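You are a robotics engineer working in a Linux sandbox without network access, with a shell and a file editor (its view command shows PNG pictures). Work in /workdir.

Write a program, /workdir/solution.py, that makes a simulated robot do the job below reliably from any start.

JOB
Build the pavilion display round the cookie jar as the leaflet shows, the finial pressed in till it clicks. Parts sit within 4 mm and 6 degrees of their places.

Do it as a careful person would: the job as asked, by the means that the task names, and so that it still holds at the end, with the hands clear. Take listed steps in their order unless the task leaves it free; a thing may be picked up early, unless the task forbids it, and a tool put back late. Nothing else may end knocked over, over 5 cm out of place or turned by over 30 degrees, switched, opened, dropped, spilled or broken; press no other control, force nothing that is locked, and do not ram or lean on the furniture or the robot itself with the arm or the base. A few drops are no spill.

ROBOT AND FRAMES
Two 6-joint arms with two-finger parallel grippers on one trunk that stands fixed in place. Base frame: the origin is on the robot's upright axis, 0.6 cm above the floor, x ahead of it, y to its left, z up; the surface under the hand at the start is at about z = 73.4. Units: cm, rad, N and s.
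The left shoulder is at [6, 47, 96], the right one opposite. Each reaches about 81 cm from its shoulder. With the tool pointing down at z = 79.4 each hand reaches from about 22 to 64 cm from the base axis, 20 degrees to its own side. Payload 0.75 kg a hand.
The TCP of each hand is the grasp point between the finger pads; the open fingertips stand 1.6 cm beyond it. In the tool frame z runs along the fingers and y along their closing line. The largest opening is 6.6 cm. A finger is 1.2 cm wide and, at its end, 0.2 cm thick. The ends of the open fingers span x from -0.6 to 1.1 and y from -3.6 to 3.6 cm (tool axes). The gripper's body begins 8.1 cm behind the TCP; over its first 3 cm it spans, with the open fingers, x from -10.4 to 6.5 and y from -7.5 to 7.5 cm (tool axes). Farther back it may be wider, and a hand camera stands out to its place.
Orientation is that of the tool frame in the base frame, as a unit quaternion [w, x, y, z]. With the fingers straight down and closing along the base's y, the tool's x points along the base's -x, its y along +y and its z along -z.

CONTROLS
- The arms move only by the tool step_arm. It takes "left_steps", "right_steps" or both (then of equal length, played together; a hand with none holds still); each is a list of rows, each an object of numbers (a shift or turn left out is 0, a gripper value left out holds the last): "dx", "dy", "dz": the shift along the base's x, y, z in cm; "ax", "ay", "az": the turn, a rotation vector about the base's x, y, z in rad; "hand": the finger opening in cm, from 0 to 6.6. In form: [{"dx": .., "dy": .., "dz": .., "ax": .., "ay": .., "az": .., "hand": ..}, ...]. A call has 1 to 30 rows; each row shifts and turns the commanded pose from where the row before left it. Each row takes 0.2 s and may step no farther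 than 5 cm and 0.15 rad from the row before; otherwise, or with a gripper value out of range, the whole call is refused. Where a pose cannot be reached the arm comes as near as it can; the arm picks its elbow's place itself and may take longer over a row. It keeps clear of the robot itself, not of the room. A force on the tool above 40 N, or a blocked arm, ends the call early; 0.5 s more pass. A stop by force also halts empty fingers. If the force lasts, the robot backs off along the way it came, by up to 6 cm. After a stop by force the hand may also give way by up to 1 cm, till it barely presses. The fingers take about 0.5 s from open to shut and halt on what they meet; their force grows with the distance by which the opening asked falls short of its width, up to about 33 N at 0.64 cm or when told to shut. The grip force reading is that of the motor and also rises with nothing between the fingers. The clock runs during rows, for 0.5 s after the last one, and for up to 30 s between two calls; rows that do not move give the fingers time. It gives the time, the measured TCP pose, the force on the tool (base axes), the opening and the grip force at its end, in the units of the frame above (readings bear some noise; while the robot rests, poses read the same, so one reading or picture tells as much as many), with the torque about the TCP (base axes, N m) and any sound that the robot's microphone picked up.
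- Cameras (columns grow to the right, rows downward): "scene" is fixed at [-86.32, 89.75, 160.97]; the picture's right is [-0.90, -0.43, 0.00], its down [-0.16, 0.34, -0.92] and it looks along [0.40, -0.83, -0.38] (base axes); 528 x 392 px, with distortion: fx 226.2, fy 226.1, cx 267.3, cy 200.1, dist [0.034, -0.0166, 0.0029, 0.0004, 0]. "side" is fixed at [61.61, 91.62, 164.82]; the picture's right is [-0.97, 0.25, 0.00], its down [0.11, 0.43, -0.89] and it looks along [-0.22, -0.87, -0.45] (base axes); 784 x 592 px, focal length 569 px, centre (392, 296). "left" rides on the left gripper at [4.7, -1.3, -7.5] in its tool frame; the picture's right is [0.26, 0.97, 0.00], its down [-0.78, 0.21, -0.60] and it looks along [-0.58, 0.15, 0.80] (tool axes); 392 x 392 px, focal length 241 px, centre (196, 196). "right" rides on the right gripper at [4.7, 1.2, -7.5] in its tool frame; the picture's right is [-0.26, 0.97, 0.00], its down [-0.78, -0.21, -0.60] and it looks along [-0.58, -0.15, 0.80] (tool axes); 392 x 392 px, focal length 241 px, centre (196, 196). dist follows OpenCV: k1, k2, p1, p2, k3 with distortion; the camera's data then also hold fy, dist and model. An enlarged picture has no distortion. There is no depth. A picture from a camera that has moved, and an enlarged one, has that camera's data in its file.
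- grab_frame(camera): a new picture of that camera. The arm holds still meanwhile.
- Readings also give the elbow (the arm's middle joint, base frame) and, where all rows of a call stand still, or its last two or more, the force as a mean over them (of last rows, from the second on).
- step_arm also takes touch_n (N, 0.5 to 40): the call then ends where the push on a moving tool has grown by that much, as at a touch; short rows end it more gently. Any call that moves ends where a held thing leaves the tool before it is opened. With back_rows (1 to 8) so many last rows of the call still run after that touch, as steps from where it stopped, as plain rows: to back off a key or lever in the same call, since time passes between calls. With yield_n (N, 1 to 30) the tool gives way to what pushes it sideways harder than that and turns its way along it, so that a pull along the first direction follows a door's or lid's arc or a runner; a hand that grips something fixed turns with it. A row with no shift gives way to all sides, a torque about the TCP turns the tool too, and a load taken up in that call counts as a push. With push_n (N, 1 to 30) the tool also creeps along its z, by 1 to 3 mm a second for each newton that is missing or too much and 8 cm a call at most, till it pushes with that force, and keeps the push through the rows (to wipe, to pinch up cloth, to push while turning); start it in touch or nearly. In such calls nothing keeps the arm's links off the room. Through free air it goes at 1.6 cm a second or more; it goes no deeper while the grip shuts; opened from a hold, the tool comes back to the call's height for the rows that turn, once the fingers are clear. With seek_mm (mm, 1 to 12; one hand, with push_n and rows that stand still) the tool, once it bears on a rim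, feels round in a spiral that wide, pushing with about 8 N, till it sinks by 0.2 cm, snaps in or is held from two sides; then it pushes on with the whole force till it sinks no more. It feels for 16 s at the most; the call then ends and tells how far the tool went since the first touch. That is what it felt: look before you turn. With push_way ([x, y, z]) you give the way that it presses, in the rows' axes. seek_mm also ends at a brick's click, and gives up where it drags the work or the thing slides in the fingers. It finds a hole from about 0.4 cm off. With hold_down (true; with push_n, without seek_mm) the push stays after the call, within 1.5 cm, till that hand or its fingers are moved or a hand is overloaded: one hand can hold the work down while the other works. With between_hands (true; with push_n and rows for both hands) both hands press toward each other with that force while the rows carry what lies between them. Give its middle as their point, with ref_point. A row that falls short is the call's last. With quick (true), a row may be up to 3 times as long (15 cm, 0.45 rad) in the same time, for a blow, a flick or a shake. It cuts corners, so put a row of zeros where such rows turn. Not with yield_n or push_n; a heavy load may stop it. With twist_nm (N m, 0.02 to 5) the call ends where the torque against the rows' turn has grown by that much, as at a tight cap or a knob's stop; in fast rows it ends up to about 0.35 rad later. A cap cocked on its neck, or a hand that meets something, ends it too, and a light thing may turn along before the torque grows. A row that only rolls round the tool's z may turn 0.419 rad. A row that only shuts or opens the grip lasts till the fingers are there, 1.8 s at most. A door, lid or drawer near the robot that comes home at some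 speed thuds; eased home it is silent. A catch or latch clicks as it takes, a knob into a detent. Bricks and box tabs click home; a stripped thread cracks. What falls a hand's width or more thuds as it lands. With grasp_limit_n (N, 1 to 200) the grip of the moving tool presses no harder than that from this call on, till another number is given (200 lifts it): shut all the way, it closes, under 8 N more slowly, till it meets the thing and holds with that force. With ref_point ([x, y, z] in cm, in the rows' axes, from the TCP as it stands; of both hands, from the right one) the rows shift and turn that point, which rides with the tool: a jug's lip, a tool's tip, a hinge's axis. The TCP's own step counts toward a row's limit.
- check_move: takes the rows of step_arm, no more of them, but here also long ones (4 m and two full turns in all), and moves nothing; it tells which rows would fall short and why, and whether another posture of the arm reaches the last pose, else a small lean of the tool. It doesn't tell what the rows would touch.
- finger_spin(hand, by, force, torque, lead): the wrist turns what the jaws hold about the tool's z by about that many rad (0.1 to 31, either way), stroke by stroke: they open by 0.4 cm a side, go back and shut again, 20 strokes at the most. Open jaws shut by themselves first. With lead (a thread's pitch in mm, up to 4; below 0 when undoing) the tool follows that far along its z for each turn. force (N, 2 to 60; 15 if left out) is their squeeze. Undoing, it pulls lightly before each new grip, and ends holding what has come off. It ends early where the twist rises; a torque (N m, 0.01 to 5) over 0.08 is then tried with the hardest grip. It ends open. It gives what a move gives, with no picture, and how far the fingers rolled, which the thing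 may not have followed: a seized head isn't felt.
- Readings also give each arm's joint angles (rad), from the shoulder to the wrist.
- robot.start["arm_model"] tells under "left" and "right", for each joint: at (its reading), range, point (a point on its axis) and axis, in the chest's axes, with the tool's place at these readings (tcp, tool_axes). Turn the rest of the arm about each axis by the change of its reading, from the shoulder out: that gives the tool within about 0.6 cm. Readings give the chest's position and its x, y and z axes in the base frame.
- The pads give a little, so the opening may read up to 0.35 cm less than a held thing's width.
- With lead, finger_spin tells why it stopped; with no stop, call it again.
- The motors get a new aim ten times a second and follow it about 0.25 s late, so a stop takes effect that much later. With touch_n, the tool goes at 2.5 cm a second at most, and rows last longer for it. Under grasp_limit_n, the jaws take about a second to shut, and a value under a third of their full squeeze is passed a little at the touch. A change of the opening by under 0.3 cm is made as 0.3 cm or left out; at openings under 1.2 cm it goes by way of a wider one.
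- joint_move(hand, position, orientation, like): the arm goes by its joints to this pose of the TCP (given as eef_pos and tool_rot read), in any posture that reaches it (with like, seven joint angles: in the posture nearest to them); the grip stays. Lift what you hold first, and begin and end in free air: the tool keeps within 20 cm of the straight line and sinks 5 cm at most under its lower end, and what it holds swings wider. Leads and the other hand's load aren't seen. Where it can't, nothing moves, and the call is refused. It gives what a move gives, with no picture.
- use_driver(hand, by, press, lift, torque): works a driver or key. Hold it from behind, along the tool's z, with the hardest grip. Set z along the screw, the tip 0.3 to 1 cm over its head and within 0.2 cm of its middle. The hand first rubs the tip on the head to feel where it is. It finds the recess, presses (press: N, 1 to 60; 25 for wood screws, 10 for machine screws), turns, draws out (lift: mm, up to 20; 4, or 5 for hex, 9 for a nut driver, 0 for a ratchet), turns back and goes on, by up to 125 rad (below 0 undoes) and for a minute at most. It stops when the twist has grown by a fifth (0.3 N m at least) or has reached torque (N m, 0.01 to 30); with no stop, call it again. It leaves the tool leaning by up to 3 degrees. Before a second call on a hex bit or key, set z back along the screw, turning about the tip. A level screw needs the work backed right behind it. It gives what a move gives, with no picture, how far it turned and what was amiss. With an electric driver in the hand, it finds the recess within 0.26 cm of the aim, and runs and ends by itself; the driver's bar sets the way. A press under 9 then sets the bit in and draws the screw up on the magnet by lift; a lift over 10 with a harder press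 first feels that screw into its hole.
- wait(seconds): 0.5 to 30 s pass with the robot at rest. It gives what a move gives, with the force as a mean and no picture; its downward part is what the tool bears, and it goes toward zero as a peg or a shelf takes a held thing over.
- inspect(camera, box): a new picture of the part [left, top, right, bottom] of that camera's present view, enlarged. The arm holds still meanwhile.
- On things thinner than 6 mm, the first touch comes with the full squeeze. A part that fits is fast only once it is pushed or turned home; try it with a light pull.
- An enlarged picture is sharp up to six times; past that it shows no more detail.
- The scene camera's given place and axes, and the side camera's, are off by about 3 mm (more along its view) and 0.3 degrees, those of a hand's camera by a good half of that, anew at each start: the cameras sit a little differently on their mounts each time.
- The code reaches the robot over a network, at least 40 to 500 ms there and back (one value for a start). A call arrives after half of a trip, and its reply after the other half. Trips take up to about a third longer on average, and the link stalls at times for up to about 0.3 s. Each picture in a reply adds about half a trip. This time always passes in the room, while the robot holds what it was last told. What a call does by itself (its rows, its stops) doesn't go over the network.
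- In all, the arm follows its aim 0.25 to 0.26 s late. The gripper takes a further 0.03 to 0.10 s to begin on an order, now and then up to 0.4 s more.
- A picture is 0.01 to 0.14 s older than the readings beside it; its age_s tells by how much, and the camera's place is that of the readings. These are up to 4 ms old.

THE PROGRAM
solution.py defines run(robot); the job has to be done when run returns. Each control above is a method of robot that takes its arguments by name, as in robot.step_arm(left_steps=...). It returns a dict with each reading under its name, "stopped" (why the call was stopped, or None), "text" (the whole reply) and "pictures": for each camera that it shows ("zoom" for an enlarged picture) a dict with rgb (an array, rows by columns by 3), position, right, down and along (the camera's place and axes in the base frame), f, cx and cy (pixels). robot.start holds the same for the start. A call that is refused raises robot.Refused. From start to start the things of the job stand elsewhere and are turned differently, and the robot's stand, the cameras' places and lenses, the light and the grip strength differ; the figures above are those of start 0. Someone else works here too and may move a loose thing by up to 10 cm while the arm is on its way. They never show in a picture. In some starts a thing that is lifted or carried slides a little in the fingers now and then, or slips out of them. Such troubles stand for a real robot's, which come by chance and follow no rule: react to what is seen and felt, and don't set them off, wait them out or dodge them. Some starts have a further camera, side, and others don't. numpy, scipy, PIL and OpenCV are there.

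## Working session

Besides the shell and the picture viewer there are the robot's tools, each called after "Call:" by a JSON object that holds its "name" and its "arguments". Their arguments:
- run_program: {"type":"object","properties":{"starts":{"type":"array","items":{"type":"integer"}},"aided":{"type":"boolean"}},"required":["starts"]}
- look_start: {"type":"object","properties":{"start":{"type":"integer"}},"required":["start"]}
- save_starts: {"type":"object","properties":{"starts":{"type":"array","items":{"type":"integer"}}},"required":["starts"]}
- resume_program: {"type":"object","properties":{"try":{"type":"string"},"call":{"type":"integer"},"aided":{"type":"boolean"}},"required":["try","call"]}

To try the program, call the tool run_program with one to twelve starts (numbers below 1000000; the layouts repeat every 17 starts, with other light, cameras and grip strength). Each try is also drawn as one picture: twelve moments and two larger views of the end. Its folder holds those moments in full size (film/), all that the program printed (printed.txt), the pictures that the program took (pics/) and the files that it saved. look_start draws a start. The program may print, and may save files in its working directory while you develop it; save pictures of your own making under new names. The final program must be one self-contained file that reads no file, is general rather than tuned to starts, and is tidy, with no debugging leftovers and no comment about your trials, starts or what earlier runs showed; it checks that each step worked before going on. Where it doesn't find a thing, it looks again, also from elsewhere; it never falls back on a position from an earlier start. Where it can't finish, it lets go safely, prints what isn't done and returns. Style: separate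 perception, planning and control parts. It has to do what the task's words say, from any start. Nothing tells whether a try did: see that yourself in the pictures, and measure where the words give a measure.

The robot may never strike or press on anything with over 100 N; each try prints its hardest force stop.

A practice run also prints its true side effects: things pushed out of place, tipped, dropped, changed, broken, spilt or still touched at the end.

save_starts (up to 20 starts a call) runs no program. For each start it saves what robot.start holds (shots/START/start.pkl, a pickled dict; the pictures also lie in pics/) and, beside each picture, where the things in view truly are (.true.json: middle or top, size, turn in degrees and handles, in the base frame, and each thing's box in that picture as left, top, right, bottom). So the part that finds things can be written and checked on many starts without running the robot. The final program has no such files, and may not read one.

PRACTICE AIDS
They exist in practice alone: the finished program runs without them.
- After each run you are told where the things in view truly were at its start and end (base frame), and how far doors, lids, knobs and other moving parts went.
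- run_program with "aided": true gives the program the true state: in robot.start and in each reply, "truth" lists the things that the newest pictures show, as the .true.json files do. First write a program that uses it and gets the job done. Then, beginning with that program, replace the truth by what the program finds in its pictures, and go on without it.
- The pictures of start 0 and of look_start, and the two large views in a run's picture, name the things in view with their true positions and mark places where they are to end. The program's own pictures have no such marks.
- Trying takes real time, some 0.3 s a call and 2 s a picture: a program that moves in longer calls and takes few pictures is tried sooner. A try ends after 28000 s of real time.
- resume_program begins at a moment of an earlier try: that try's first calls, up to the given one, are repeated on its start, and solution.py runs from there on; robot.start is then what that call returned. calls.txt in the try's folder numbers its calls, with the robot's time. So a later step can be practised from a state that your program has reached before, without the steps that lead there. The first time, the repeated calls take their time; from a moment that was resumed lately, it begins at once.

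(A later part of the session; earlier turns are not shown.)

```bash
cd /workdir && ls -la . src dev runs && wc -l src/*.py && cat src/10_math.py src/20_solids.py src/25_parts.py
```

```text
.:
total 96
drwxr-xr-x  9 agent agent  4096 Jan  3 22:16 .
drwxr-xr-x 22 root  root   4096 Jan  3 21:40 ..
drwxr-xr-x  2 agent agent  4096 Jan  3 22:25 dev
drwxr-xr-x  2 agent agent  4096 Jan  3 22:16 old
drwxr-xr-x  2 agent agent  4096 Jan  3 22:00 pics
drwxr-xr-x 22 agent agent  4096 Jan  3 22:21 runs
drwxr-xr-x 19 agent agent  4096 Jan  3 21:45 shots
-rw-r--r--  1 agent agent 55892 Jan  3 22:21 solution.py
drwxr-xr-x  2 agent agent  4096 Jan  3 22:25 src
drwxr-xr-x  3 agent agent  4096 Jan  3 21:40 start0

dev:
total 544
drwxr-xr-x 2 agent agent   4096 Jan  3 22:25 .
drwxr-xr-x 9 agent agent   4096 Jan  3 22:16 ..
-rw-r--r-- 1 agent agent    845 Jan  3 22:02 G.json
-rw-r--r-- 1 agent agent    272 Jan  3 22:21 build.py
-rw-r--r-- 1 agent agent   3325 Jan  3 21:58 cal.py
-rw-r--r-- 1 agent agent   1730 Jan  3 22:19 calf.py
-rw-r--r-- 1 agent agent    590 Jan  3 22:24 ed.py
-rw-r--r-- 1 agent agent   1372 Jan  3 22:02 kin.py
-rw-r--r-- 1 agent agent   1511 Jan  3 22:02 kin2.py
-rw-r--r-- 1 agent agent   1787 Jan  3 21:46 layouts.py
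-rw-r--r-- 1 agent agent   2199 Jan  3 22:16 lib.py
-rw-r--r-- 1 agent agent    800 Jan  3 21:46 mont.py
-rw-r--r-- 1 agent agent    741 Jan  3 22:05 plot.py
-rw-r--r-- 1 agent agent   2556 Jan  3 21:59 pshapes.py
-rw-r--r-- 1 agent agent   3710 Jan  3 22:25 psim.py
-rw-r--r-- 1 agent agent  21748 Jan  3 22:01 res_finial.pkl
-rw-r--r-- 1 agent agent  63769 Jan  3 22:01 res_holder.pkl
-rw-r--r-- 1 agent agent  45581 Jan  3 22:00 res_jar.pkl
-rw-r--r-- 1 agent agent  49570 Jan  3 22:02 res_long beam.pkl
-rw-r--r-- 1 agent agent 125946 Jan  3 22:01 res_plinth.pkl
-rw-r--r-- 1 agent agent  18969 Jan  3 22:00 res_short beam.pkl
-rw-r--r-- 1 agent agent  46773 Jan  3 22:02 res_steep roof.pkl
-rw-r--r-- 1 agent agent  39212 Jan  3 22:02 res_wide roof.pkl
-rw-r--r-- 1 agent agent    996 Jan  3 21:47 t1.py
-rw-r--r-- 1 agent agent   1259 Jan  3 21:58 t2.py
-rw-r--r-- 1 agent agent    801 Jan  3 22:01 t3.py
-rw-r--r-- 1 agent agent    712 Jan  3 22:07 t4.py
-rw-r--r-- 1 agent agent    865 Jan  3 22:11 t5.py
-rw-r--r-- 1 agent agent    942 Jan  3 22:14 t6.py
-rw-r--r-- 1 agent agent   1561 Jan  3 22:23 t7.py
-rw-r--r-- 1 agent agent    882 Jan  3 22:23 t8.py
-rw-r--r-- 1 agent agent    926 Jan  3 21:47 x1.py
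-rw-r--r-- 1 agent agent   1257 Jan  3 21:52 x2.py
-rw-r--r-- 1 agent agent   1476 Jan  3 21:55 x3.py
-rw-r--r-- 1 agent agent   1535 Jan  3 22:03 x4.py
-rw-r--r-- 1 agent agent   1291 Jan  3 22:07 x5.py
-rw-r--r-- 1 agent agent   4990 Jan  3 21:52 xbase.py
-rw-r--r-- 1 agent agent   1908 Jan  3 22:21 y1.py

runs:
total 88
drwxr-xr-x 22 agent agent 4096 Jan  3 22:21 .
drwxr-xr-x  9 agent agent 4096 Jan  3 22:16 ..
drwxr-xr-x  3 agent agent 4096 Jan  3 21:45 002_start1
drwxr-xr-x  4 agent agent 4096 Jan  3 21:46 003_start0
drwxr-xr-x  4 agent agent 4096 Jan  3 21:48 004_start0
drwxr-xr-x  4 agent agent 4096 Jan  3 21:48 004_start15
drwxr-xr-x  4 agent agent 4096 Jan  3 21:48 004_start4
drwxr-xr-x  4 agent agent 4096 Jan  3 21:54 005_start0
drwxr-xr-x  4 agent agent 4096 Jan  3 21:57 006_start0
drwxr-xr-x  4 agent agent 4096 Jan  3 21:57 006_start10
drwxr-xr-x  4 agent agent 4096 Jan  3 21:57 006_start15
drwxr-xr-x  4 agent agent 4096 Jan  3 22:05 007_start0
drwxr-xr-x  4 agent agent 4096 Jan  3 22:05 007_start2
drwxr-xr-x  4 agent agent 4096 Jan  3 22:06 008_start2
drwxr-xr-x  4 agent agent 4096 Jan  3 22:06 008_start4
drwxr-xr-x  4 agent agent 4096 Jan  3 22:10 009_start2
drwxr-xr-x  4 agent agent 4096 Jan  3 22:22 010_start0
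drwxr-xr-x  4 agent agent 4096 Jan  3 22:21 010_start11
drwxr-xr-x  4 agent agent 4096 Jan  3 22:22 010_start14
drwxr-xr-x  4 agent agent 4096 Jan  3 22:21 010_start2
drwxr-xr-x  4 agent agent 4096 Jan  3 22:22 010_start5
drwxr-xr-x  4 agent agent 4096 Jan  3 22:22 010_start7

src:
total 96
drwxr-xr-x 2 agent agent  4096 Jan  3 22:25 .
drwxr-xr-x 9 agent agent  4096 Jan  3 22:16 ..
-rw-r--r-- 1 agent agent  2983 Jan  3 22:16 10_math.py
-rw-r--r-- 1 agent agent  8979 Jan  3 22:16 20_solids.py
-rw-r--r-- 1 agent agent  7640 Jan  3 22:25 25_parts.py
-rw-r--r-- 1 agent agent  2519 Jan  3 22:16 27_kinematics.py
-rw-r--r-- 1 agent agent  9755 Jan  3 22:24 30_fit.py
-rw-r--r-- 1 agent agent  7147 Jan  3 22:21 35_world.py
-rw-r--r-- 1 agent agent 10425 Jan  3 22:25 40_vision.py
-rw-r--r-- 1 agent agent  6413 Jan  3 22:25 50_space.py
-rw-r--r-- 1 agent agent 11649 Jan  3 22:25 55_moves.py
-rw-r--r-- 1 agent agent  5271 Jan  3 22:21 60_control.py
  121 src/10_math.py
  197 src/20_solids.py
  135 src/25_parts.py
   54 src/27_kinematics.py
  192 src/30_fit.py
  181 src/35_world.py
  200 src/40_vision.py
  125 src/50_space.py
  225 src/55_moves.py
  104 src/60_control.py
 1534 total
"""Builds the pavilion display round the cookie jar. Units: cm, rad, N and s."""
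import itertools
from collections import namedtuple

import cv2
import numpy as np
from scipy.linalg import block_diag
from scipy.spatial import ConvexHull, cKDTree
from scipy.spatial.transform import Rotation

# =============================================================================
# Geometry: poses are 4 x 4 matrices, twists are (shift, rotation vector)
# =============================================================================

X, Y, UP = np.eye(3)


def turn_about(axis, angles):
    """Rotation matrices about the coordinate axis with this index."""
    i, j = (axis + 1) % 3, (axis + 2) % 3
    R = np.zeros(np.shape(angles) + (3, 3))
    R[..., axis, axis] = 1
    R[..., i, i] = R[..., j, j] = np.cos(angles)
    R[..., j, i] = np.sin(angles)
    R[..., i, j] = -R[..., j, i]
    return R


def rot_x(angles):
    return turn_about(0, angles)


def rot_y(angles):
    return turn_about(1, angles)


def rot_z(angles):
    return turn_about(2, angles)


def rot(vector):
    return cv2.Rodrigues(np.array(vector, float))[0]


def rotvec(R):
    return Rotation.from_matrix(R).as_rotvec()


def swing(a, b):
    """The least rotation that takes direction a to direction b."""
    return rot(unit(np.cross(a, b)) * angle_between(a, b))


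def pose(p=(0, 0, 0), R=np.eye(3)):
    T = np.zeros(np.broadcast_shapes(np.shape(p)[:-1], R.shape[:-2]) + (4, 4))
    T[..., :3, :3], T[..., :3, 3], T[..., 3, 3] = R, p, 1
    return T


def inverse(T):
    return np.linalg.inv(T)


def apply(T, points):
    return np.asarray(points, float) @ T[:3, :3].T + T[:3, 3]


def shifted(T, shift):
    return pose(T[..., :3, 3] + shift, T[..., :3, :3])


def withdrawn(T, distance):
    """T moved back along its own z."""
    return shifted(T, -np.asarray(distance)[..., None] * T[..., :3, 2])


def twisted(T, twist):
    """T shifted, and turned about its own origin, in its parent's axes."""
    return pose(T[:3, 3] + twist[:3], rot(twist[3:]) @ T[:3, :3])


def twist_to(A, B):
    """The twist that takes A to B."""
    return np.r_[B[:3, 3] - A[:3, 3], rotvec(B[:3, :3] @ A[:3, :3].T)]


def spread(shift, turn):
    """The covariance of a twist with these standard deviations (one each, or one per axis)."""
    return np.diag(np.r_[np.broadcast_to(shift, 3), np.broadcast_to(turn, 3)] ** 2 + 1e-9)


def norm(v):
    return np.linalg.norm(v, axis=-1)


def unit(v):
    v = np.asarray(v, float)
    return v / np.maximum(norm(v), 1e-9)[..., None]


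def heading(v):
    return np.arctan2(v[..., 1], v[..., 0])


def angle_between(a, b):
    return np.arccos(np.clip((unit(a) * unit(b)).sum(-1), -1, 1))


def around(count):
    return np.arange(count) * 2 * np.pi / count


def grid(*axes):
    """All combinations of the values on these axes, one to a row."""
    return np.array(list(itertools.product(*axes)), float)


def beyond(value, limit):
    return np.maximum(value - limit, 0)


# =============================================================================
# Models: convex solids, holes, and the shapes made of them
# =============================================================================


class Solid:
    """A convex body. One without a material is not looked for in pictures."""

    def __init__(self, corners, material=None):
        self.corners, self.material = np.array(corners, float), material
        hull = ConvexHull(self.corners)
        self.triangles = self.corners[hull.simplices]
        self.planes = np.unique(hull.equations.round(5), axis=0)
        self.middle = (self.corners.min(0) + self.corners.max(0)) / 2
        self.radius = norm(self.corners - self.middle).max()

    def distance(self, points):
        """A lower bound on the distance from each point; below zero inside."""
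        return (points @ self.planes[:, :3].T + self.planes[:, 3]).max(-1)

    def hides(self, points, eye, swell):
        """Whether the solid, swollen by so much, lies between each point and the eye."""
        a = points @ self.planes[:, :3].T + (self.planes[:, 3] - swell)
        b = self.planes[:, :3] @ eye + self.planes[:, 3] - swell
        t = a / np.where(np.abs(a - b) < 1e-9, 1e-9, a - b)
        enter = np.where(a > 0, t, 0).max(1)
        leave = np.where(b > 0, t, 1).min(1)
        return (enter < leave) & ~((a > 0) & (b > 0)).any(1)

    def surface(self, spacing):
        points = []
        for a, b, c in self.triangles:
            count = int(1.5 * norm([b - a, c - a, c - b]).max() / spacing) + 1
            i, j = np.tril_indices(count + 1)
            points.append(a + (np.outer(i, b - a) + np.outer(j, c - b)) / count)
        points = np.vstack([self.corners] + points)
        return points[np.unique(np.rint(points / spacing) @ (1e6, 1e3, 1), return_index=True)[1]]


class Block(Solid):
    """A solid with straight edges."""

    TRIM = 0.1

    def __init__(self, corners, material=None):
        super().__init__(corners, material)
        on = np.abs(self.corners @ self.planes[:, :3].T + self.planes[:, 3]) < 1e-3
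        self.edges = [(self.corners[i], self.corners[j], self.planes[on[i] & on[j]])
                      for i, j in itertools.combinations(range(len(on)), 2)
                      if (on[i] & on[j]).sum() == 2]

    def outline(self, eye, spacing):
        """Yields points, tangents and outward normals of the silhouette from the eye."""
        for a, b, faces in self.edges:
            front = faces[:, :3] @ eye + faces[:, 3] > 0
            if front[0] != front[1]:
                yield segment(a, b, faces[:, :3].sum(0), spacing, self.TRIM)


class Hip(Block):
    """A hipped roof. Ribs cover its sloping edges, so only the level ones are outlined."""

    TRIM = 0.5

    def __init__(self, corners):
        super().__init__(corners, "tile")
        self.edges = [e for e in self.edges if e[0][2] == e[1][2]]


class Turned(Solid):
    """A solid of revolution with the profile (z, radius) about the z of a frame."""

    def __init__(self, profile, material=None, frame=np.eye(4)):
        super().__init__(apply(frame, [(r * np.cos(a), r * np.sin(a), z)
                                       for z, r in profile for a in around(12)]), material)
        self.frame, self.profile = frame, np.array(profile, float)
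        step = np.diff(self.profile, axis=0)
        self.normals = np.vstack([(-1, 0), unit(np.c_[-step[:, 1], step[:, 0]]), (1, 0)])

    def outline(self, eye, spacing):
        R = self.frame[:3, :3]
        for points, tangents, normals in self._outline(apply(inverse(self.frame), eye), spacing):
            yield apply(self.frame, points), tangents @ R.T, normals @ R.T

    def _outline(self, eye, spacing):
        off_axis = max(norm(eye[:2]), 1e-6)
        for k, (z, r) in enumerate(self.profile):
            points, tangents, radial = circle(z * UP, r, spacing)
            below, above = (nz * UP + nr * radial for nz, nr in self.normals[k:k + 2])
            keep = (((eye - points) * below).sum(1) > 0) != (((eye - points) * above).sum(1) > 0)
            yield points[keep], tangents[keep], (below + above)[keep]
        for (z0, r0), (z1, r1), (nz, nr) in zip(self.profile, self.profile[1:], self.normals[1:]):
            cosine = (r0 + (z0 - eye[2]) * nz / nr) / off_axis
            if abs(cosine) < 1:
                for radial in rot_z(heading(eye) + np.arccos(cosine) * np.array([-1, 1])) @ X:
                    yield segment(r0 * radial + z0 * UP, r1 * radial + z1 * UP,
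                                  nz * UP + nr * radial, spacing, 0.03)


class Hole:
    """A chamfered bore in a face that looks along +z or -z; it shows as a dark spot."""

    material = "dark"

    def __init__(self, mouth, radius, chamfer, facing=1):
        self.mouth = np.array(mouth, float)
        self.radius, self.chamfer, self.out = radius, chamfer, facing * UP

    def outline(self, eye, spacing):
        if unit(eye - self.mouth) @ self.out < 0.3:
            return
        points, tangents, radial = circle(self.mouth - self.chamfer * self.out, self.radius,
                                          min(spacing, self.radius * 0.6))
        rays = eye - points
        points = points + rays * (self.chamfer / (rays @ self.out))[:, None]
        keep = norm(points - self.mouth) < self.radius + self.chamfer
        yield points[keep], tangents[keep], radial[keep]


def segment(a, b, normal, spacing, trim):
    way, length = unit(b - a), norm(b - a) - 2 * trim
    count = max(int(length / spacing + 0.7), 0)
    along = trim + (np.arange(count) + 0.5) * length / max(count, 1)
    return a + along[:, None] * way, np.tile(way, (count, 1)), np.tile(normal, (count, 1))


def circle(centre, radius, spacing):
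    axes = rot_z(around(max(int(2 * np.pi * radius / spacing), 6)))
    return centre + radius * axes[..., 0], axes[..., 1], axes[..., 0]


def loft(*sections):
    """The corners of rectangular sections, each (z, half length, half width)."""
    return np.vstack([grid((-x, x), (-y, y), [z]) for z, x, y in sections])


def ribs(foot, head, radius):
    """The rods along the four sloping edges of a roof, from one section to another."""
    return [Turned([(0, radius), (norm(b - a), radius)], "tile", pose(a, swing(UP, b - a)))
            for a, b in zip(loft(foot), loft(head))]


def passes(body, rays, eye, swell):
    """Whether each ray from the eye passes through the bounding sphere of a solid or shape."""
    to = body.middle - eye
    return to @ to - np.maximum(rays @ to, 0) ** 2 < (body.radius + 2 * abs(swell)) ** 2


class Shape:
    """Solids and holes in one frame, and a skin of points on them."""

    def __init__(self, solids, holes=(), spacing=0.6):
        self.solids, self.holes = list(solids), list(holes)
        self.corners = np.vstack([s.corners for s in self.solids])
        self.low, self.high = self.corners.min(0), self.corners.max(0)
        self.middle = (self.low + self.high) / 2
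        self.radius = norm(self.corners - self.middle).max()
        skins = [s.surface(spacing) for s in self.solids]
        self.skin = np.vstack(skins)
        self.materials = np.repeat([s.material or "" for s in self.solids], [len(s) for s in skins])

    def gap(self, points, most):
        """A lower bound, capped at most, on the distance to the nearest of the points."""
        points = points[((points > self.low - most) & (points < self.high + most)).all(1)]
        return min(s.distance(points).min(initial=most) for s in self.solids) if len(points) else most

    def hides(self, points, eye, swell, material=None):
        hidden = np.zeros(len(points), bool)
        rays = unit(points - eye)
        if passes(self, rays, eye, swell).any():
            for solid in self.solids:
                if material in (None, solid.material):
                    near = passes(solid, rays, eye, swell) & ~hidden
                    if near.any():
                        hidden[near] = solid.hides(points[near], eye, swell)
        return hidden

    def outline(self, eye, spacing):
        """Points, tangents, normals, materials and edge numbers of what shows from the eye."""
        runs = [(*run, np.full(len(run[0]), feature.material))
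                for feature in self.solids + self.holes if feature.material
                for run in feature.outline(eye, spacing)]
        columns = [np.concatenate(c) for c in zip(*runs)]
        columns.append(np.repeat(np.arange(len(runs)), [len(run[0]) for run in runs]))
        shown = ~self.hides(columns[0], eye, -0.01)
        return [c[shown] for c in columns]


def hidden_by(bodies, points, eye, swell, material=None):
    """Whether any of the bodies, each (shape, pose), lies between each point and the eye."""
    hidden = np.zeros(len(points), bool)
    for shape, T in bodies:
        R, origin = T[:3, :3], T[:3, 3]
        hidden |= shape.hides((points - origin) @ R, (eye - origin) @ R, swell, material)
    return hidden


# =============================================================================
# Models: the kit and the robot
# =============================================================================

# A place to hold a part by: a point, the closing lines through it, the width there, how far the
# fingertips go past the point, and the greatest lean of the tool from the upright.
Grip = namedtuple("Grip", "point lines width depth lean")

HALF_TURNS = pose(R=rot_z(around(2)))
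ALL_ROUND = pose(R=rot_z(around(24)))
PIN_PLACES = grid((-7, 7), (-5, 5), [0])


class Kind(Shape):
    """A kind of thing on the table, and how it is handled.

    colour: the material it is first spotted by. rests: the ways it can lie on the table.
    turns: the turns that leave it as it was. mates: its points that enter the seat.
    lead: how far it goes in. play: how far off the mates may be as it starts in.
    """

    def __init__(self, name, colour, solids, holes=(), rests=(np.eye(4),), turns=(np.eye(4),),
                 grips=(), mates=((0, 0, 0),), lead=0.0, play=0.0, spacing=0.6):
        super().__init__(solids, holes, spacing)
        self.name, self.colour, self.grips, self.lead, self.play = name, colour, grips, lead, play
        self.rests, self.turns, self.mates = np.array(rests), np.array(turns), np.array(mates, float)
        self.round = turns is ALL_ROUND

    def nearest_copy(self, T, like):
        """Of the poses that look the same as T, the one that is turned least from like."""
        if self.round:
            return pose(T[:3, 3], swing(like[:3, 2], T[:3, 2]) @ like[:3, :3])
        return max(T @ self.turns, key=lambda copy: np.trace(like[:3, :3].T @ copy[:3, :3]))

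    def resting(self, T, level):
        """The pose that a part comes to rest in when it is let go on the table at about T."""
        copy, rest = max(itertools.product(T @ self.turns, self.rests), key=lambda pair: pair[0][2, :3] @ pair[1][2, :3])
        M = copy[:3, :3] @ rest[:3, :3].T
        rest = pose(level * UP, rot_z(np.arctan2(M[1, 0] - M[0, 1], M[0, 0] + M[1, 1]))) @ rest
        return shifted(rest, (apply(T, self.middle) - apply(rest, self.middle)) * (1, 1, 0))


def beam(name, colour, half_span):
    return Kind(name, colour, [Block(loft((-0.78, half_span + 1.48, 0.78), (0.78, half_span + 1.48, 0.78)), colour)],
                [Hole((x, 0, 0.78 * side), 0.4, 0.09, side) for x, side in grid((-half_span, half_span), (-1, 1))],
                rests=pose(0.8 * UP, rot_x([0, np.pi / 2])),
                turns=np.concatenate([HALF_TURNS, HALF_TURNS @ pose(R=rot_x(np.pi))]),
                grips=[Grip((x, 0, 0), (Y, -Y, UP, -UP), 1.6, 1.2, 1.0) for x in (0, 3 - half_span, half_span - 3)],
                mates=grid((-half_span, half_span), [0], [0]), lead=3.9, play=0.12)


def lying(height, slope=0.0):
    return pose(height * UP, rot_y(np.pi / 2 + slope))


PLINTH = Kind("plinth", "wood",
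              [Block(loft((0.24, 9.98, 7.975), (2.8, 9.98, 7.975)), "wood"),
               Block(grid((-3, 3), (-9.2, -7.9), (0.24, 1.9))),
               Block(grid((-3, 3), (-10.4, -7.9), (0.24, 1.06)), "wood")],
              [Hole(p + 2.8 * UP, 0.61, 0.08) for p in PIN_PLACES])
HOLDER = Kind("post holder", "pale", [Block(loft((0, 11.5, 2.96), (2.4, 11.5, 2.96)), "pale")],
              [Hole((9, 0, 2.4), 0.35, 0.08)])
LEAFLET = Kind("leaflet", "paper",
               [Block(np.vstack([grid((-21, 21), (-9.6, -9.3), [0.1]), grid((-21, 21), (5.8, 6.1), [26.4])]), "paper"),
                Solid(np.vstack([grid((-21, 21), (-9.2, 9.7), [0]), grid((-21, 21), [6], [26])]))],
               spacing=1.2)
JAR = Kind("cookie jar", "teal",
           [Turned([(0, 2.6), (4.62, 2.6)]), Turned([(4.62, 2.75), (5.57, 2.75), (5.7, 2.67)], "teal")],
           rests=(np.eye(4), lying(2.6, -0.03)), turns=ALL_ROUND,
           grips=[Grip((0, 0, 5.1), (Y, -Y), 5.5, 1.5, 0.9)], lead=0.8, play=0.1)
POST = Kind("post", "wood",
            [Turned([(-1.6, 0.4), (-1.4, 0.54), (0, 0.54)], "wood"),
             Turned([(0, 1.27), (0.39, 1.27), (1.38, 0.97)], "dark"),
             Turned([(1.38, 0.81), (10, 0.81)], "wood"),
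             Turned([(10, 0.345), (13.6, 0.345), (13.9, 0.18)], "pale")],
            rests=[lying(1.32, 0.052)], turns=ALL_ROUND,
            grips=[Grip((0, 0, 8.3), (Y, -Y), 1.6, 1.3, 1.3)], mates=[(0, 0, -1.6)], lead=1.6, play=0.1)
LONG_BEAM = beam("long beam", "red", 7)
SHORT_BEAM = beam("short beam", "teal", 5)
WIDE_ROOF = Kind("wide roof", "tile",
                 [Block(loft((0, 10, 7.95), (0.85, 10, 7.95)), "wood"),
                  Hip(loft((0.85, 10.5, 8.55), (3.42, 4.4, 3.4))),
                  Block(loft((3.4, 2.56, 1.76), (5.1, 2.56, 1.76), (5.4, 2.26, 1.46)), "pale"),
                  *ribs((0.95, 10.5, 8.55), (3.55, 4.4, 3.4), 0.15)],
                 [Hole(p, 0.42, 0.1, -1) for p in PIN_PLACES], turns=HALF_TURNS,
                 grips=[Grip((0, 0, 4.6), (Y, -Y), 3.6, 0.7, 0.8), Grip((0, 0, 4.6), (X, -X), 5.2, 0.7, 0.8)],
                 mates=PIN_PLACES, lead=0.7, play=0.13)
STEEP_ROOF = Kind("steep roof", "tile",
                  [Block(loft((0, 4.09, 3.09), (2.12, 4.09, 3.09)), "wood"),
                   Hip(loft((2.12, 5.1, 4.125), (7.5, 2.53, 0.77))),
                   Block(loft((7.5, 2.72, 0.725), (9.1, 2.72, 0.725)), "tile"),
                   *ribs((2.26, 5.1, 4.125), (7.47, 2.53, 0.77), 0.155)],
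                  [Hole((0, 0, 9.1), 0.305, 0.08)], turns=HALF_TURNS,
                  grips=[Grip((0, 0, 8.5), (Y, -Y), 1.5, 0.7, 0.8)],
                  mates=loft((0, 2.6, 1.8)), lead=2.0, play=0.12)
FINIAL = Kind("finial", "gold",
              [Turned([(-1, 0.18), (-0.85, 0.275), (0, 0.275)], "gold"),
               Turned([(0, 0.69), (0.3, 0.69), (0.5, 0.48)], "gold"),
               Turned([(0.5, 0.48), (0.9, 0.79), (1.95, 0.79), (2.65, 0.27)], "gold"),
               Turned([(2.65, 0.27), (3.4, 0.05)], "gold")],
              rests=[lying(0.8)], turns=ALL_ROUND, grips=[Grip((0, 0, 1.4), (Y, -Y), 1.6, 0.6, 1.1)],
              mates=[(0, 0, -1)], lead=1.0, play=0.07, spacing=0.3)

KIT = (PLINTH, LEAFLET, WIDE_ROOF, STEEP_ROOF, HOLDER, JAR, POST, POST, POST, POST,
       LONG_BEAM, LONG_BEAM, SHORT_BEAM, SHORT_BEAM, FINIAL)
HOLDER_SEATS = pose(grid((-9, -4.5, 0, 4.5), [0], [2.4]))
# The leaflet's steps in their order: a kind of part, and its seats in the plinth's frame.
STEPS = ((JAR, pose([(0, 0, 2.2)])),
         (POST, pose(PIN_PLACES + 2.8 * UP)),
         (LONG_BEAM, pose(grid([0], (-5, 5), [13.6]))),
         (SHORT_BEAM, pose(grid((-7, 7), [0], [15.2]), rot_z(np.pi / 2))),
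         (WIDE_ROOF, pose([(0, 0, 16.0)])),
         (STEEP_ROOF, pose([(0, 0, 19.4)])),
         (FINIAL, pose([(0, 0, 28.5)])))

WIDEST = 6.6
FINGERTIP = np.array([0.3, 0, 1.6])


def finger(side, opening=0.0):
    """The solids of one finger, in the tool's frame."""
    blade = np.vstack([grid((-0.17, 0.8), (0, 0.22), [1.6]), grid((-1.97, 1.9), (0.48, 2.32), [-3.6])])
    root = np.vstack([grid((-2.07, 2.0), (0.38, 2.42), [-3.5]), grid((-2.1, 2.9), (0.3, 2.8), (-4.6, -8))])
    blade, root = ((corners + opening / 2 * Y) * (1, side, 1) for corners in (blade, root))
    return [Block(blade, "dark"), Solid(root)]


FINGERS = {side: Shape(finger(side), spacing=1.5) for side in (-1, 1)}
LENS = Shape([Solid(grid((3, 6.8), (-3, 3), (-11, -6.8)))], spacing=1.5)
GRIPPER = Shape([Solid(grid((-4, 4), (-7.8, 7.8), (-12, -7.9))),
                 Solid(grid((-10.8, 0), (-3, 3), (-15, -7.9))),
                 Solid(grid((-3.8, 3.8), (-3.5, 3.5), (-23, -12)))], spacing=1.5)
LINK = Shape([Solid(grid((-3.2, 3.2), (-4, 4), (-3, 32)))], spacing=2)
```

```bash
cd /workdir && cat src/27_kinematics.py src/30_fit.py
```

```text
# =============================================================================
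# Models: kinematics. Joints: waist, shoulder, elbow, forearm roll, wrist pitch, tool roll
# =============================================================================

UPPER_ARM, FOREARM, HAND_LENGTH = np.array([5.95, 0, 30.0]), 30.0, 19.98
UPPER_LENGTH, UPPER_BEND = norm(UPPER_ARM), np.arctan2(UPPER_ARM[0], UPPER_ARM[2])


def links(shoulder, q):
    """The poses of the upper arm, the forearm and the tool."""
    upper = rot_z(q[0]) @ rot_y(q[1])
    fore = upper @ rot_y(q[2])
    tool = fore @ rot_z(q[3]) @ rot_y(q[4]) @ rot_z(q[5])
    elbow = shoulder + upper @ UPPER_ARM
    return (pose(shoulder, upper @ rot_y(UPPER_BEND)), pose(elbow, fore),
            pose(elbow + FOREARM * fore[:, 2] + HAND_LENGTH * tool[:, 2], tool))


def forward(shoulder, q):
    return links(shoulder, q)[2]


def backward(shoulder, T):
    """The joints, with the wrist pitch positive, for tool poses; NaN out of reach."""
    wrist = withdrawn(T, HAND_LENGTH)[..., :3, 3] - shoulder
    cosine = (norm(wrist) ** 2 - UPPER_LENGTH ** 2 - FOREARM ** 2) / (2 * UPPER_LENGTH * FOREARM)
    bend = np.arccos(np.where(np.abs(cosine) < 1, cosine, np.nan))
    waist, elbow = heading(wrist), bend + UPPER_BEND
    lift = (np.arctan2(norm(wrist[..., :2]), wrist[..., 2]) - UPPER_BEND
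            - np.arctan2(FOREARM * np.sin(bend), UPPER_LENGTH + FOREARM * np.cos(bend)))
    M = rot_y(-lift - elbow) @ rot_z(-waist) @ T[..., :3, :3]
    return np.stack([waist, lift, elbow, heading(M[..., 2]), np.arccos(np.clip(M[..., 2, 2], -1, 1)),
                     np.arctan2(M[..., 2, 1], -M[..., 2, 0])], -1)


def joint_twists(shoulder, q, point):
    """The twist about a point that each joint makes, one to a column."""
    upper, fore, tool = links(shoulder, q)
    wrist = withdrawn(tool, HAND_LENGTH)[:3, 3]
    pivots = np.array([shoulder, shoulder, fore[:3, 3], wrist, wrist, wrist])
    axes = np.array([UP, upper[:3, 1], fore[:3, 1], fore[:3, 2], fore[:3, :3] @ rot_z(q[3]) @ Y, tool[:3, 2]])
    return np.hstack([np.cross(axes, point - pivots), axes]).T


def finger_bodies(tool, opening):
    return [(shape, shifted(tool, side * opening / 2 * tool[:3, 1])) for side, shape in FINGERS.items()]


def arm_bodies(shoulder, q, opening):
    """The arm's pieces as (shape, pose), its camera first."""
    upper, fore, tool = links(shoulder, q)
    return [(LENS, tool), (GRIPPER, tool), (LINK, fore), (LINK, upper)] + finger_bodies(tool, opening)


# =============================================================================
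# Perception: fitting outlines to the edges in a picture, in the camera's frame
# =============================================================================

TABLE_RGB = np.array([200.0, 180.0, 160.0])
# Middle and spread of each material's (log red/green, log green/blue), once balanced on the table.
CHROMA = {"wood": ((0.38, 0.42), (0.12, 0.15)),
          "pale": ((0.14, 0.34), (0.07, 0.1)),
          "tile": ((0.66, 0.24), (0.17, 0.12)),
          "red": ((0.95, 0.02), (0.28, 0.10)),
          "teal": ((-0.80, 0.02), (0.35, 0.10)),
          "gold": ((0.28, 1.10), (0.18, 0.42)),
          "paper": ((0.02, 0.025), (0.035, 0.04))}
EYE = np.zeros(3)


def chroma(rgb):
    logs = np.log(rgb + 4.0)
    return logs[..., :2] - logs[..., 1:]


def likeness(rgb, material):
    """From 0 to 1, how well balanced colours match a material."""
    if material == "dark":
        return 1 / (1 + (rgb.max(-1) / 105) ** 6)
    middle, width = CHROMA[material]
    match = 1 / (1 + ((((chroma(rgb) - middle) / width) ** 2).sum(-1) / 3.5) ** 3)
    return match * (rgb.min(-1) > 170) if material == "paper" else match


def balance(pixels):
    """The gains that give the table, the commonest pale surface among the pixels, its usual colour."""
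    pixels = pixels[pixels.sum(1) > 250].astype(float)
    tints, middle = chroma(pixels), chroma(TABLE_RGB)
    for radius in (0.15, 0.1, 0.06, 0.05):
        table = norm(tints - middle) <= max(radius, np.percentile(norm(tints - middle), 10))
        middle = np.median(tints[table], 0)
    return TABLE_RGB / np.median(pixels[table], 0)


class Picture:
    """A colour-balanced picture from a hand's camera. Its frame is (right, down, along)."""

    def __init__(self, data, hand, gain):
        self.rgb = (data["rgb"] * gain).astype(np.float32)
        self.hand, self.f = hand, data["f"]
        self.centre = np.array([data["cx"], data["cy"]]) - 0.5
        self.size = np.array(self.rgb.shape[1::-1])

    def project(self, points):
        return self.f * points[..., :2] / np.maximum(points[..., 2:], 1e-3) + self.centre

    def rays(self, pixels):
        return np.c_[(pixels - self.centre) / self.f, np.ones(len(pixels))]

    def contains(self, pixels, margin=0):
        return ((pixels >= margin) & (pixels <= self.size - 1 - margin)).all(-1)

    def sample(self, pixels, blur):
        pixels = np.clip(pixels, -10, 2000).astype(np.float32)
        return cv2.remap(cv2.GaussianBlur(self.rgb, (0, 0), blur), pixels[..., 0], pixels[..., 1],
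                         cv2.INTER_CUBIC, borderMode=cv2.BORDER_REPLICATE).clip(0)


class Scan:
    """Short lines across a shape's expected outline, and the edges found on them."""

    HALF, PEAKS = 32, 4

    def __init__(self, picture, shape, T, others):
        self.picture = picture
        spacing = max(6 * norm(apply(T, shape.middle)) / picture.f, shape.radius / 40)
        spacing = min(spacing, shape.radius / 7)
        points, tangents, normals, materials, runs = shape.outline(inverse(T)[:3, 3], spacing)
        points, tangents, normals = apply(T, points), tangents @ T[:3, :3].T, normals @ T[:3, :3].T
        keep = picture.contains(picture.project(points), 5) & (points[:, 2] > 2)
        keep[keep] = ~hidden_by(others, points[keep] - 0.25 * unit(points[keep]), EYE, 0.03)
        for material in set(materials[keep]):
            rows = keep & (materials == material)
            keep[rows] = ~hidden_by(others + [(shape, T)], 4 * points[rows], EYE, -0.01, material)
        self.points, self.materials, self.runs = points[keep], materials[keep], runs[keep]
        self.pixels, self.scale = picture.project(self.points), picture.f / self.points[:, 2]
        across = np.cross(tangents[keep], self.points)
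        across *= (np.sign((across * normals[keep]).sum(1)) / (norm(across[:, :2]) + 1e-9))[:, None]
        self.normals = across[:, :2]
        self.jacobian = np.c_[across, np.cross(self.points - T[:3, 3], across)] * self.scale[:, None]

    def measure(self, cov):
        """Scores edges along each line, as far out as the covariance lets the outline lie."""
        self.sigma = np.sqrt(((self.jacobian @ cov) * self.jacobian).sum(1))
        self.step = float(np.clip(2.6 * np.percentile(self.sigma, 80) / (self.HALF - 5), 0.8, 6))
        offsets = np.arange(-self.HALF, self.HALF + 1) * self.step
        lines = self.pixels[:, None] + offsets[:, None] * self.normals[:, None]
        along = self.normals[:, None, ::-1] * (-1.6, 1.6)
        rgb = self.picture.sample(np.concatenate([lines - along, lines, lines + along]), 0.35 + 0.35 * self.step)
        rgb = rgb.reshape(3, *lines.shape[:2], 3).mean(0)
        slope = norm(np.roll(rgb, -1, 1) - np.roll(rgb, 1, 1))
        inner = (np.roll(rgb, 2, 1) + np.roll(rgb, 3, 1)) / 2
        outer = (np.roll(rgb, -2, 1) + np.roll(rgb, -3, 1)) / 2
        brighter = np.log((outer.sum(-1) + 30) / (inner.sum(-1) + 30))
        contrast = np.hypot(norm(chroma(outer) - chroma(inner)) / 0.12, brighter / 0.3)
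        match = np.empty_like(slope)
        for material in set(self.materials):
            rows = self.materials == material
            inside, outside = likeness(inner[rows], material), likeness(outer[rows], material)
            if material == "dark":
                outside = np.clip(1.15 - brighter[rows] / 0.4, 0, 1.15)
            match[rows] = inside * (1 - 0.8 * outside)
        before, after = np.roll(slope, 1, 1), np.roll(slope, -1, 1)
        sharp = slope / cv2.dilate(slope + 1e-6, np.ones((1, 7), np.uint8))
        score = match * contrast ** 2 / (1 + contrast ** 2) * sharp ** 2
        score *= (slope >= before) & (slope > after) & self.picture.contains(lines, 2)
        score[:, :4] = score[:, -4:] = 0
        self.profile = score.astype(np.float32)
        exact = offsets + self.step * (after - before) / np.maximum(2 * (2 * slope - before - after), 1e-6)
        best = np.argsort(-score, 1)[:, :self.PEAKS]
        self.scores = np.take_along_axis(score, best, 1)
        self.offsets = np.take_along_axis(exact, best, 1) * (self.scores > 0)
        self.noise = np.hypot(0.7 * self.step, 0.025 * self.scale)
        bias = np.hypot(0.2 * self.step, 0.01 * self.scale)
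        self.variance = self.noise ** 2 / 4 + np.bincount(self.runs)[self.runs] * bias ** 2

    def nearness(self, twists, width):
        """For each twist of the shape, how well each line's edges agree with it."""
        moved = (twists @ self.jacobian.T)[..., None]
        return self.scores * np.exp(-0.5 * ((self.offsets - moved) / width[:, None]) ** 2)


class Fit:
    """Moves a shape, within a prior covariance, till its outline lies on the picture's edges.

    It gives the pose, how many outline points were looked for and found, and what the picture
    alone says about a twist from that pose, as an information matrix and a pull.
    """

    CLUTTER, FEWEST = 0.06, 12

    def __init__(self, picture, shape, start, cov, others):
        self.pose, self.sought, self.found = start, 0, 0.0
        self.prior, self.moved = np.linalg.inv(cov), np.zeros(6)
        for starts in (30, 10, 4, 1, 1):
            self.scan = Scan(picture, shape, self.pose, others)
            self.sought = len(self.scan.points)
            if self.sought < self.FEWEST:
                self.found = 0.0
                return
            self.scan.measure(cov)
            change = self._solve(cov, starts)
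            self.pose = twisted(self.pose, change)
            self.moved = twist_to(start, self.pose)
            if np.abs(self.scan.jacobian @ change).max() < 2.5 and self.scan.step < 1:
                break
            cov = 9 * np.linalg.inv(self.information + 9 * self.prior) + 0.02 * cov
        self.pull = self.prior @ self.moved

    @property
    def support(self):
        return self.found / max(self.sought, 1)

    def _solve(self, cov, starts):
        scan, J = self.scan, self.scan.jacobian
        x = np.vstack([np.zeros(6), self._guesses(cov, starts - 1)])
        for slack in (0.3, 0.2, 0.13, 0.08, 0.05, 0.03, 0.01, 0, 0, 0):
            width = np.hypot(scan.noise, slack * scan.sigma)
            near = scan.nearness(x, width)
            near /= self.CLUTTER + near.sum(-1, keepdims=True)
            near /= (scan.variance + width ** 2 - scan.noise ** 2)[:, None]
            information = (J.T * near.sum(-1)[:, None]) @ J
            pull = (near * scan.offsets).sum(-1) @ J - self.prior @ self.moved
            x = np.linalg.solve(information + self.prior, pull[..., None])[..., 0]
        near = scan.nearness(x, scan.noise).sum(-1)
        best = np.argmax(np.log1p(near / self.CLUTTER).sum(1) - self._cost(x))
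        self.hits = np.minimum(near[best] / (2 * self.CLUTTER), 1)
        self.information, self.found = information[best], self.hits.sum()
        return x[best]

    def _guesses(self, cov, count):
        """The most promising of many random twists."""
        scan = self.scan
        draws = np.random.default_rng(0).standard_normal((60 * count, 6))
        draws = draws * np.linspace(0.3, 1.3, len(draws))[:, None] @ np.linalg.cholesky(cov).T
        width = 2 * int(np.clip(np.median(scan.sigma) / scan.step / 4, 1, 3)) + 1
        wide = np.log1p(cv2.dilate(scan.profile, np.ones((1, width), np.uint8)) / self.CLUTTER)
        columns = np.clip(np.rint(draws @ scan.jacobian.T / scan.step) + Scan.HALF, 0, 2 * Scan.HALF)
        worth = cv2.blur(wide, (width, 1))[np.arange(len(wide)), columns.astype(int)].sum(1)
        return draws[np.argsort(self._cost(draws) - worth)[:count]]

    def _cost(self, changes):
        total = changes + self.moved
        return 1.5 * ((total @ self.prior) * total).sum(1)
```

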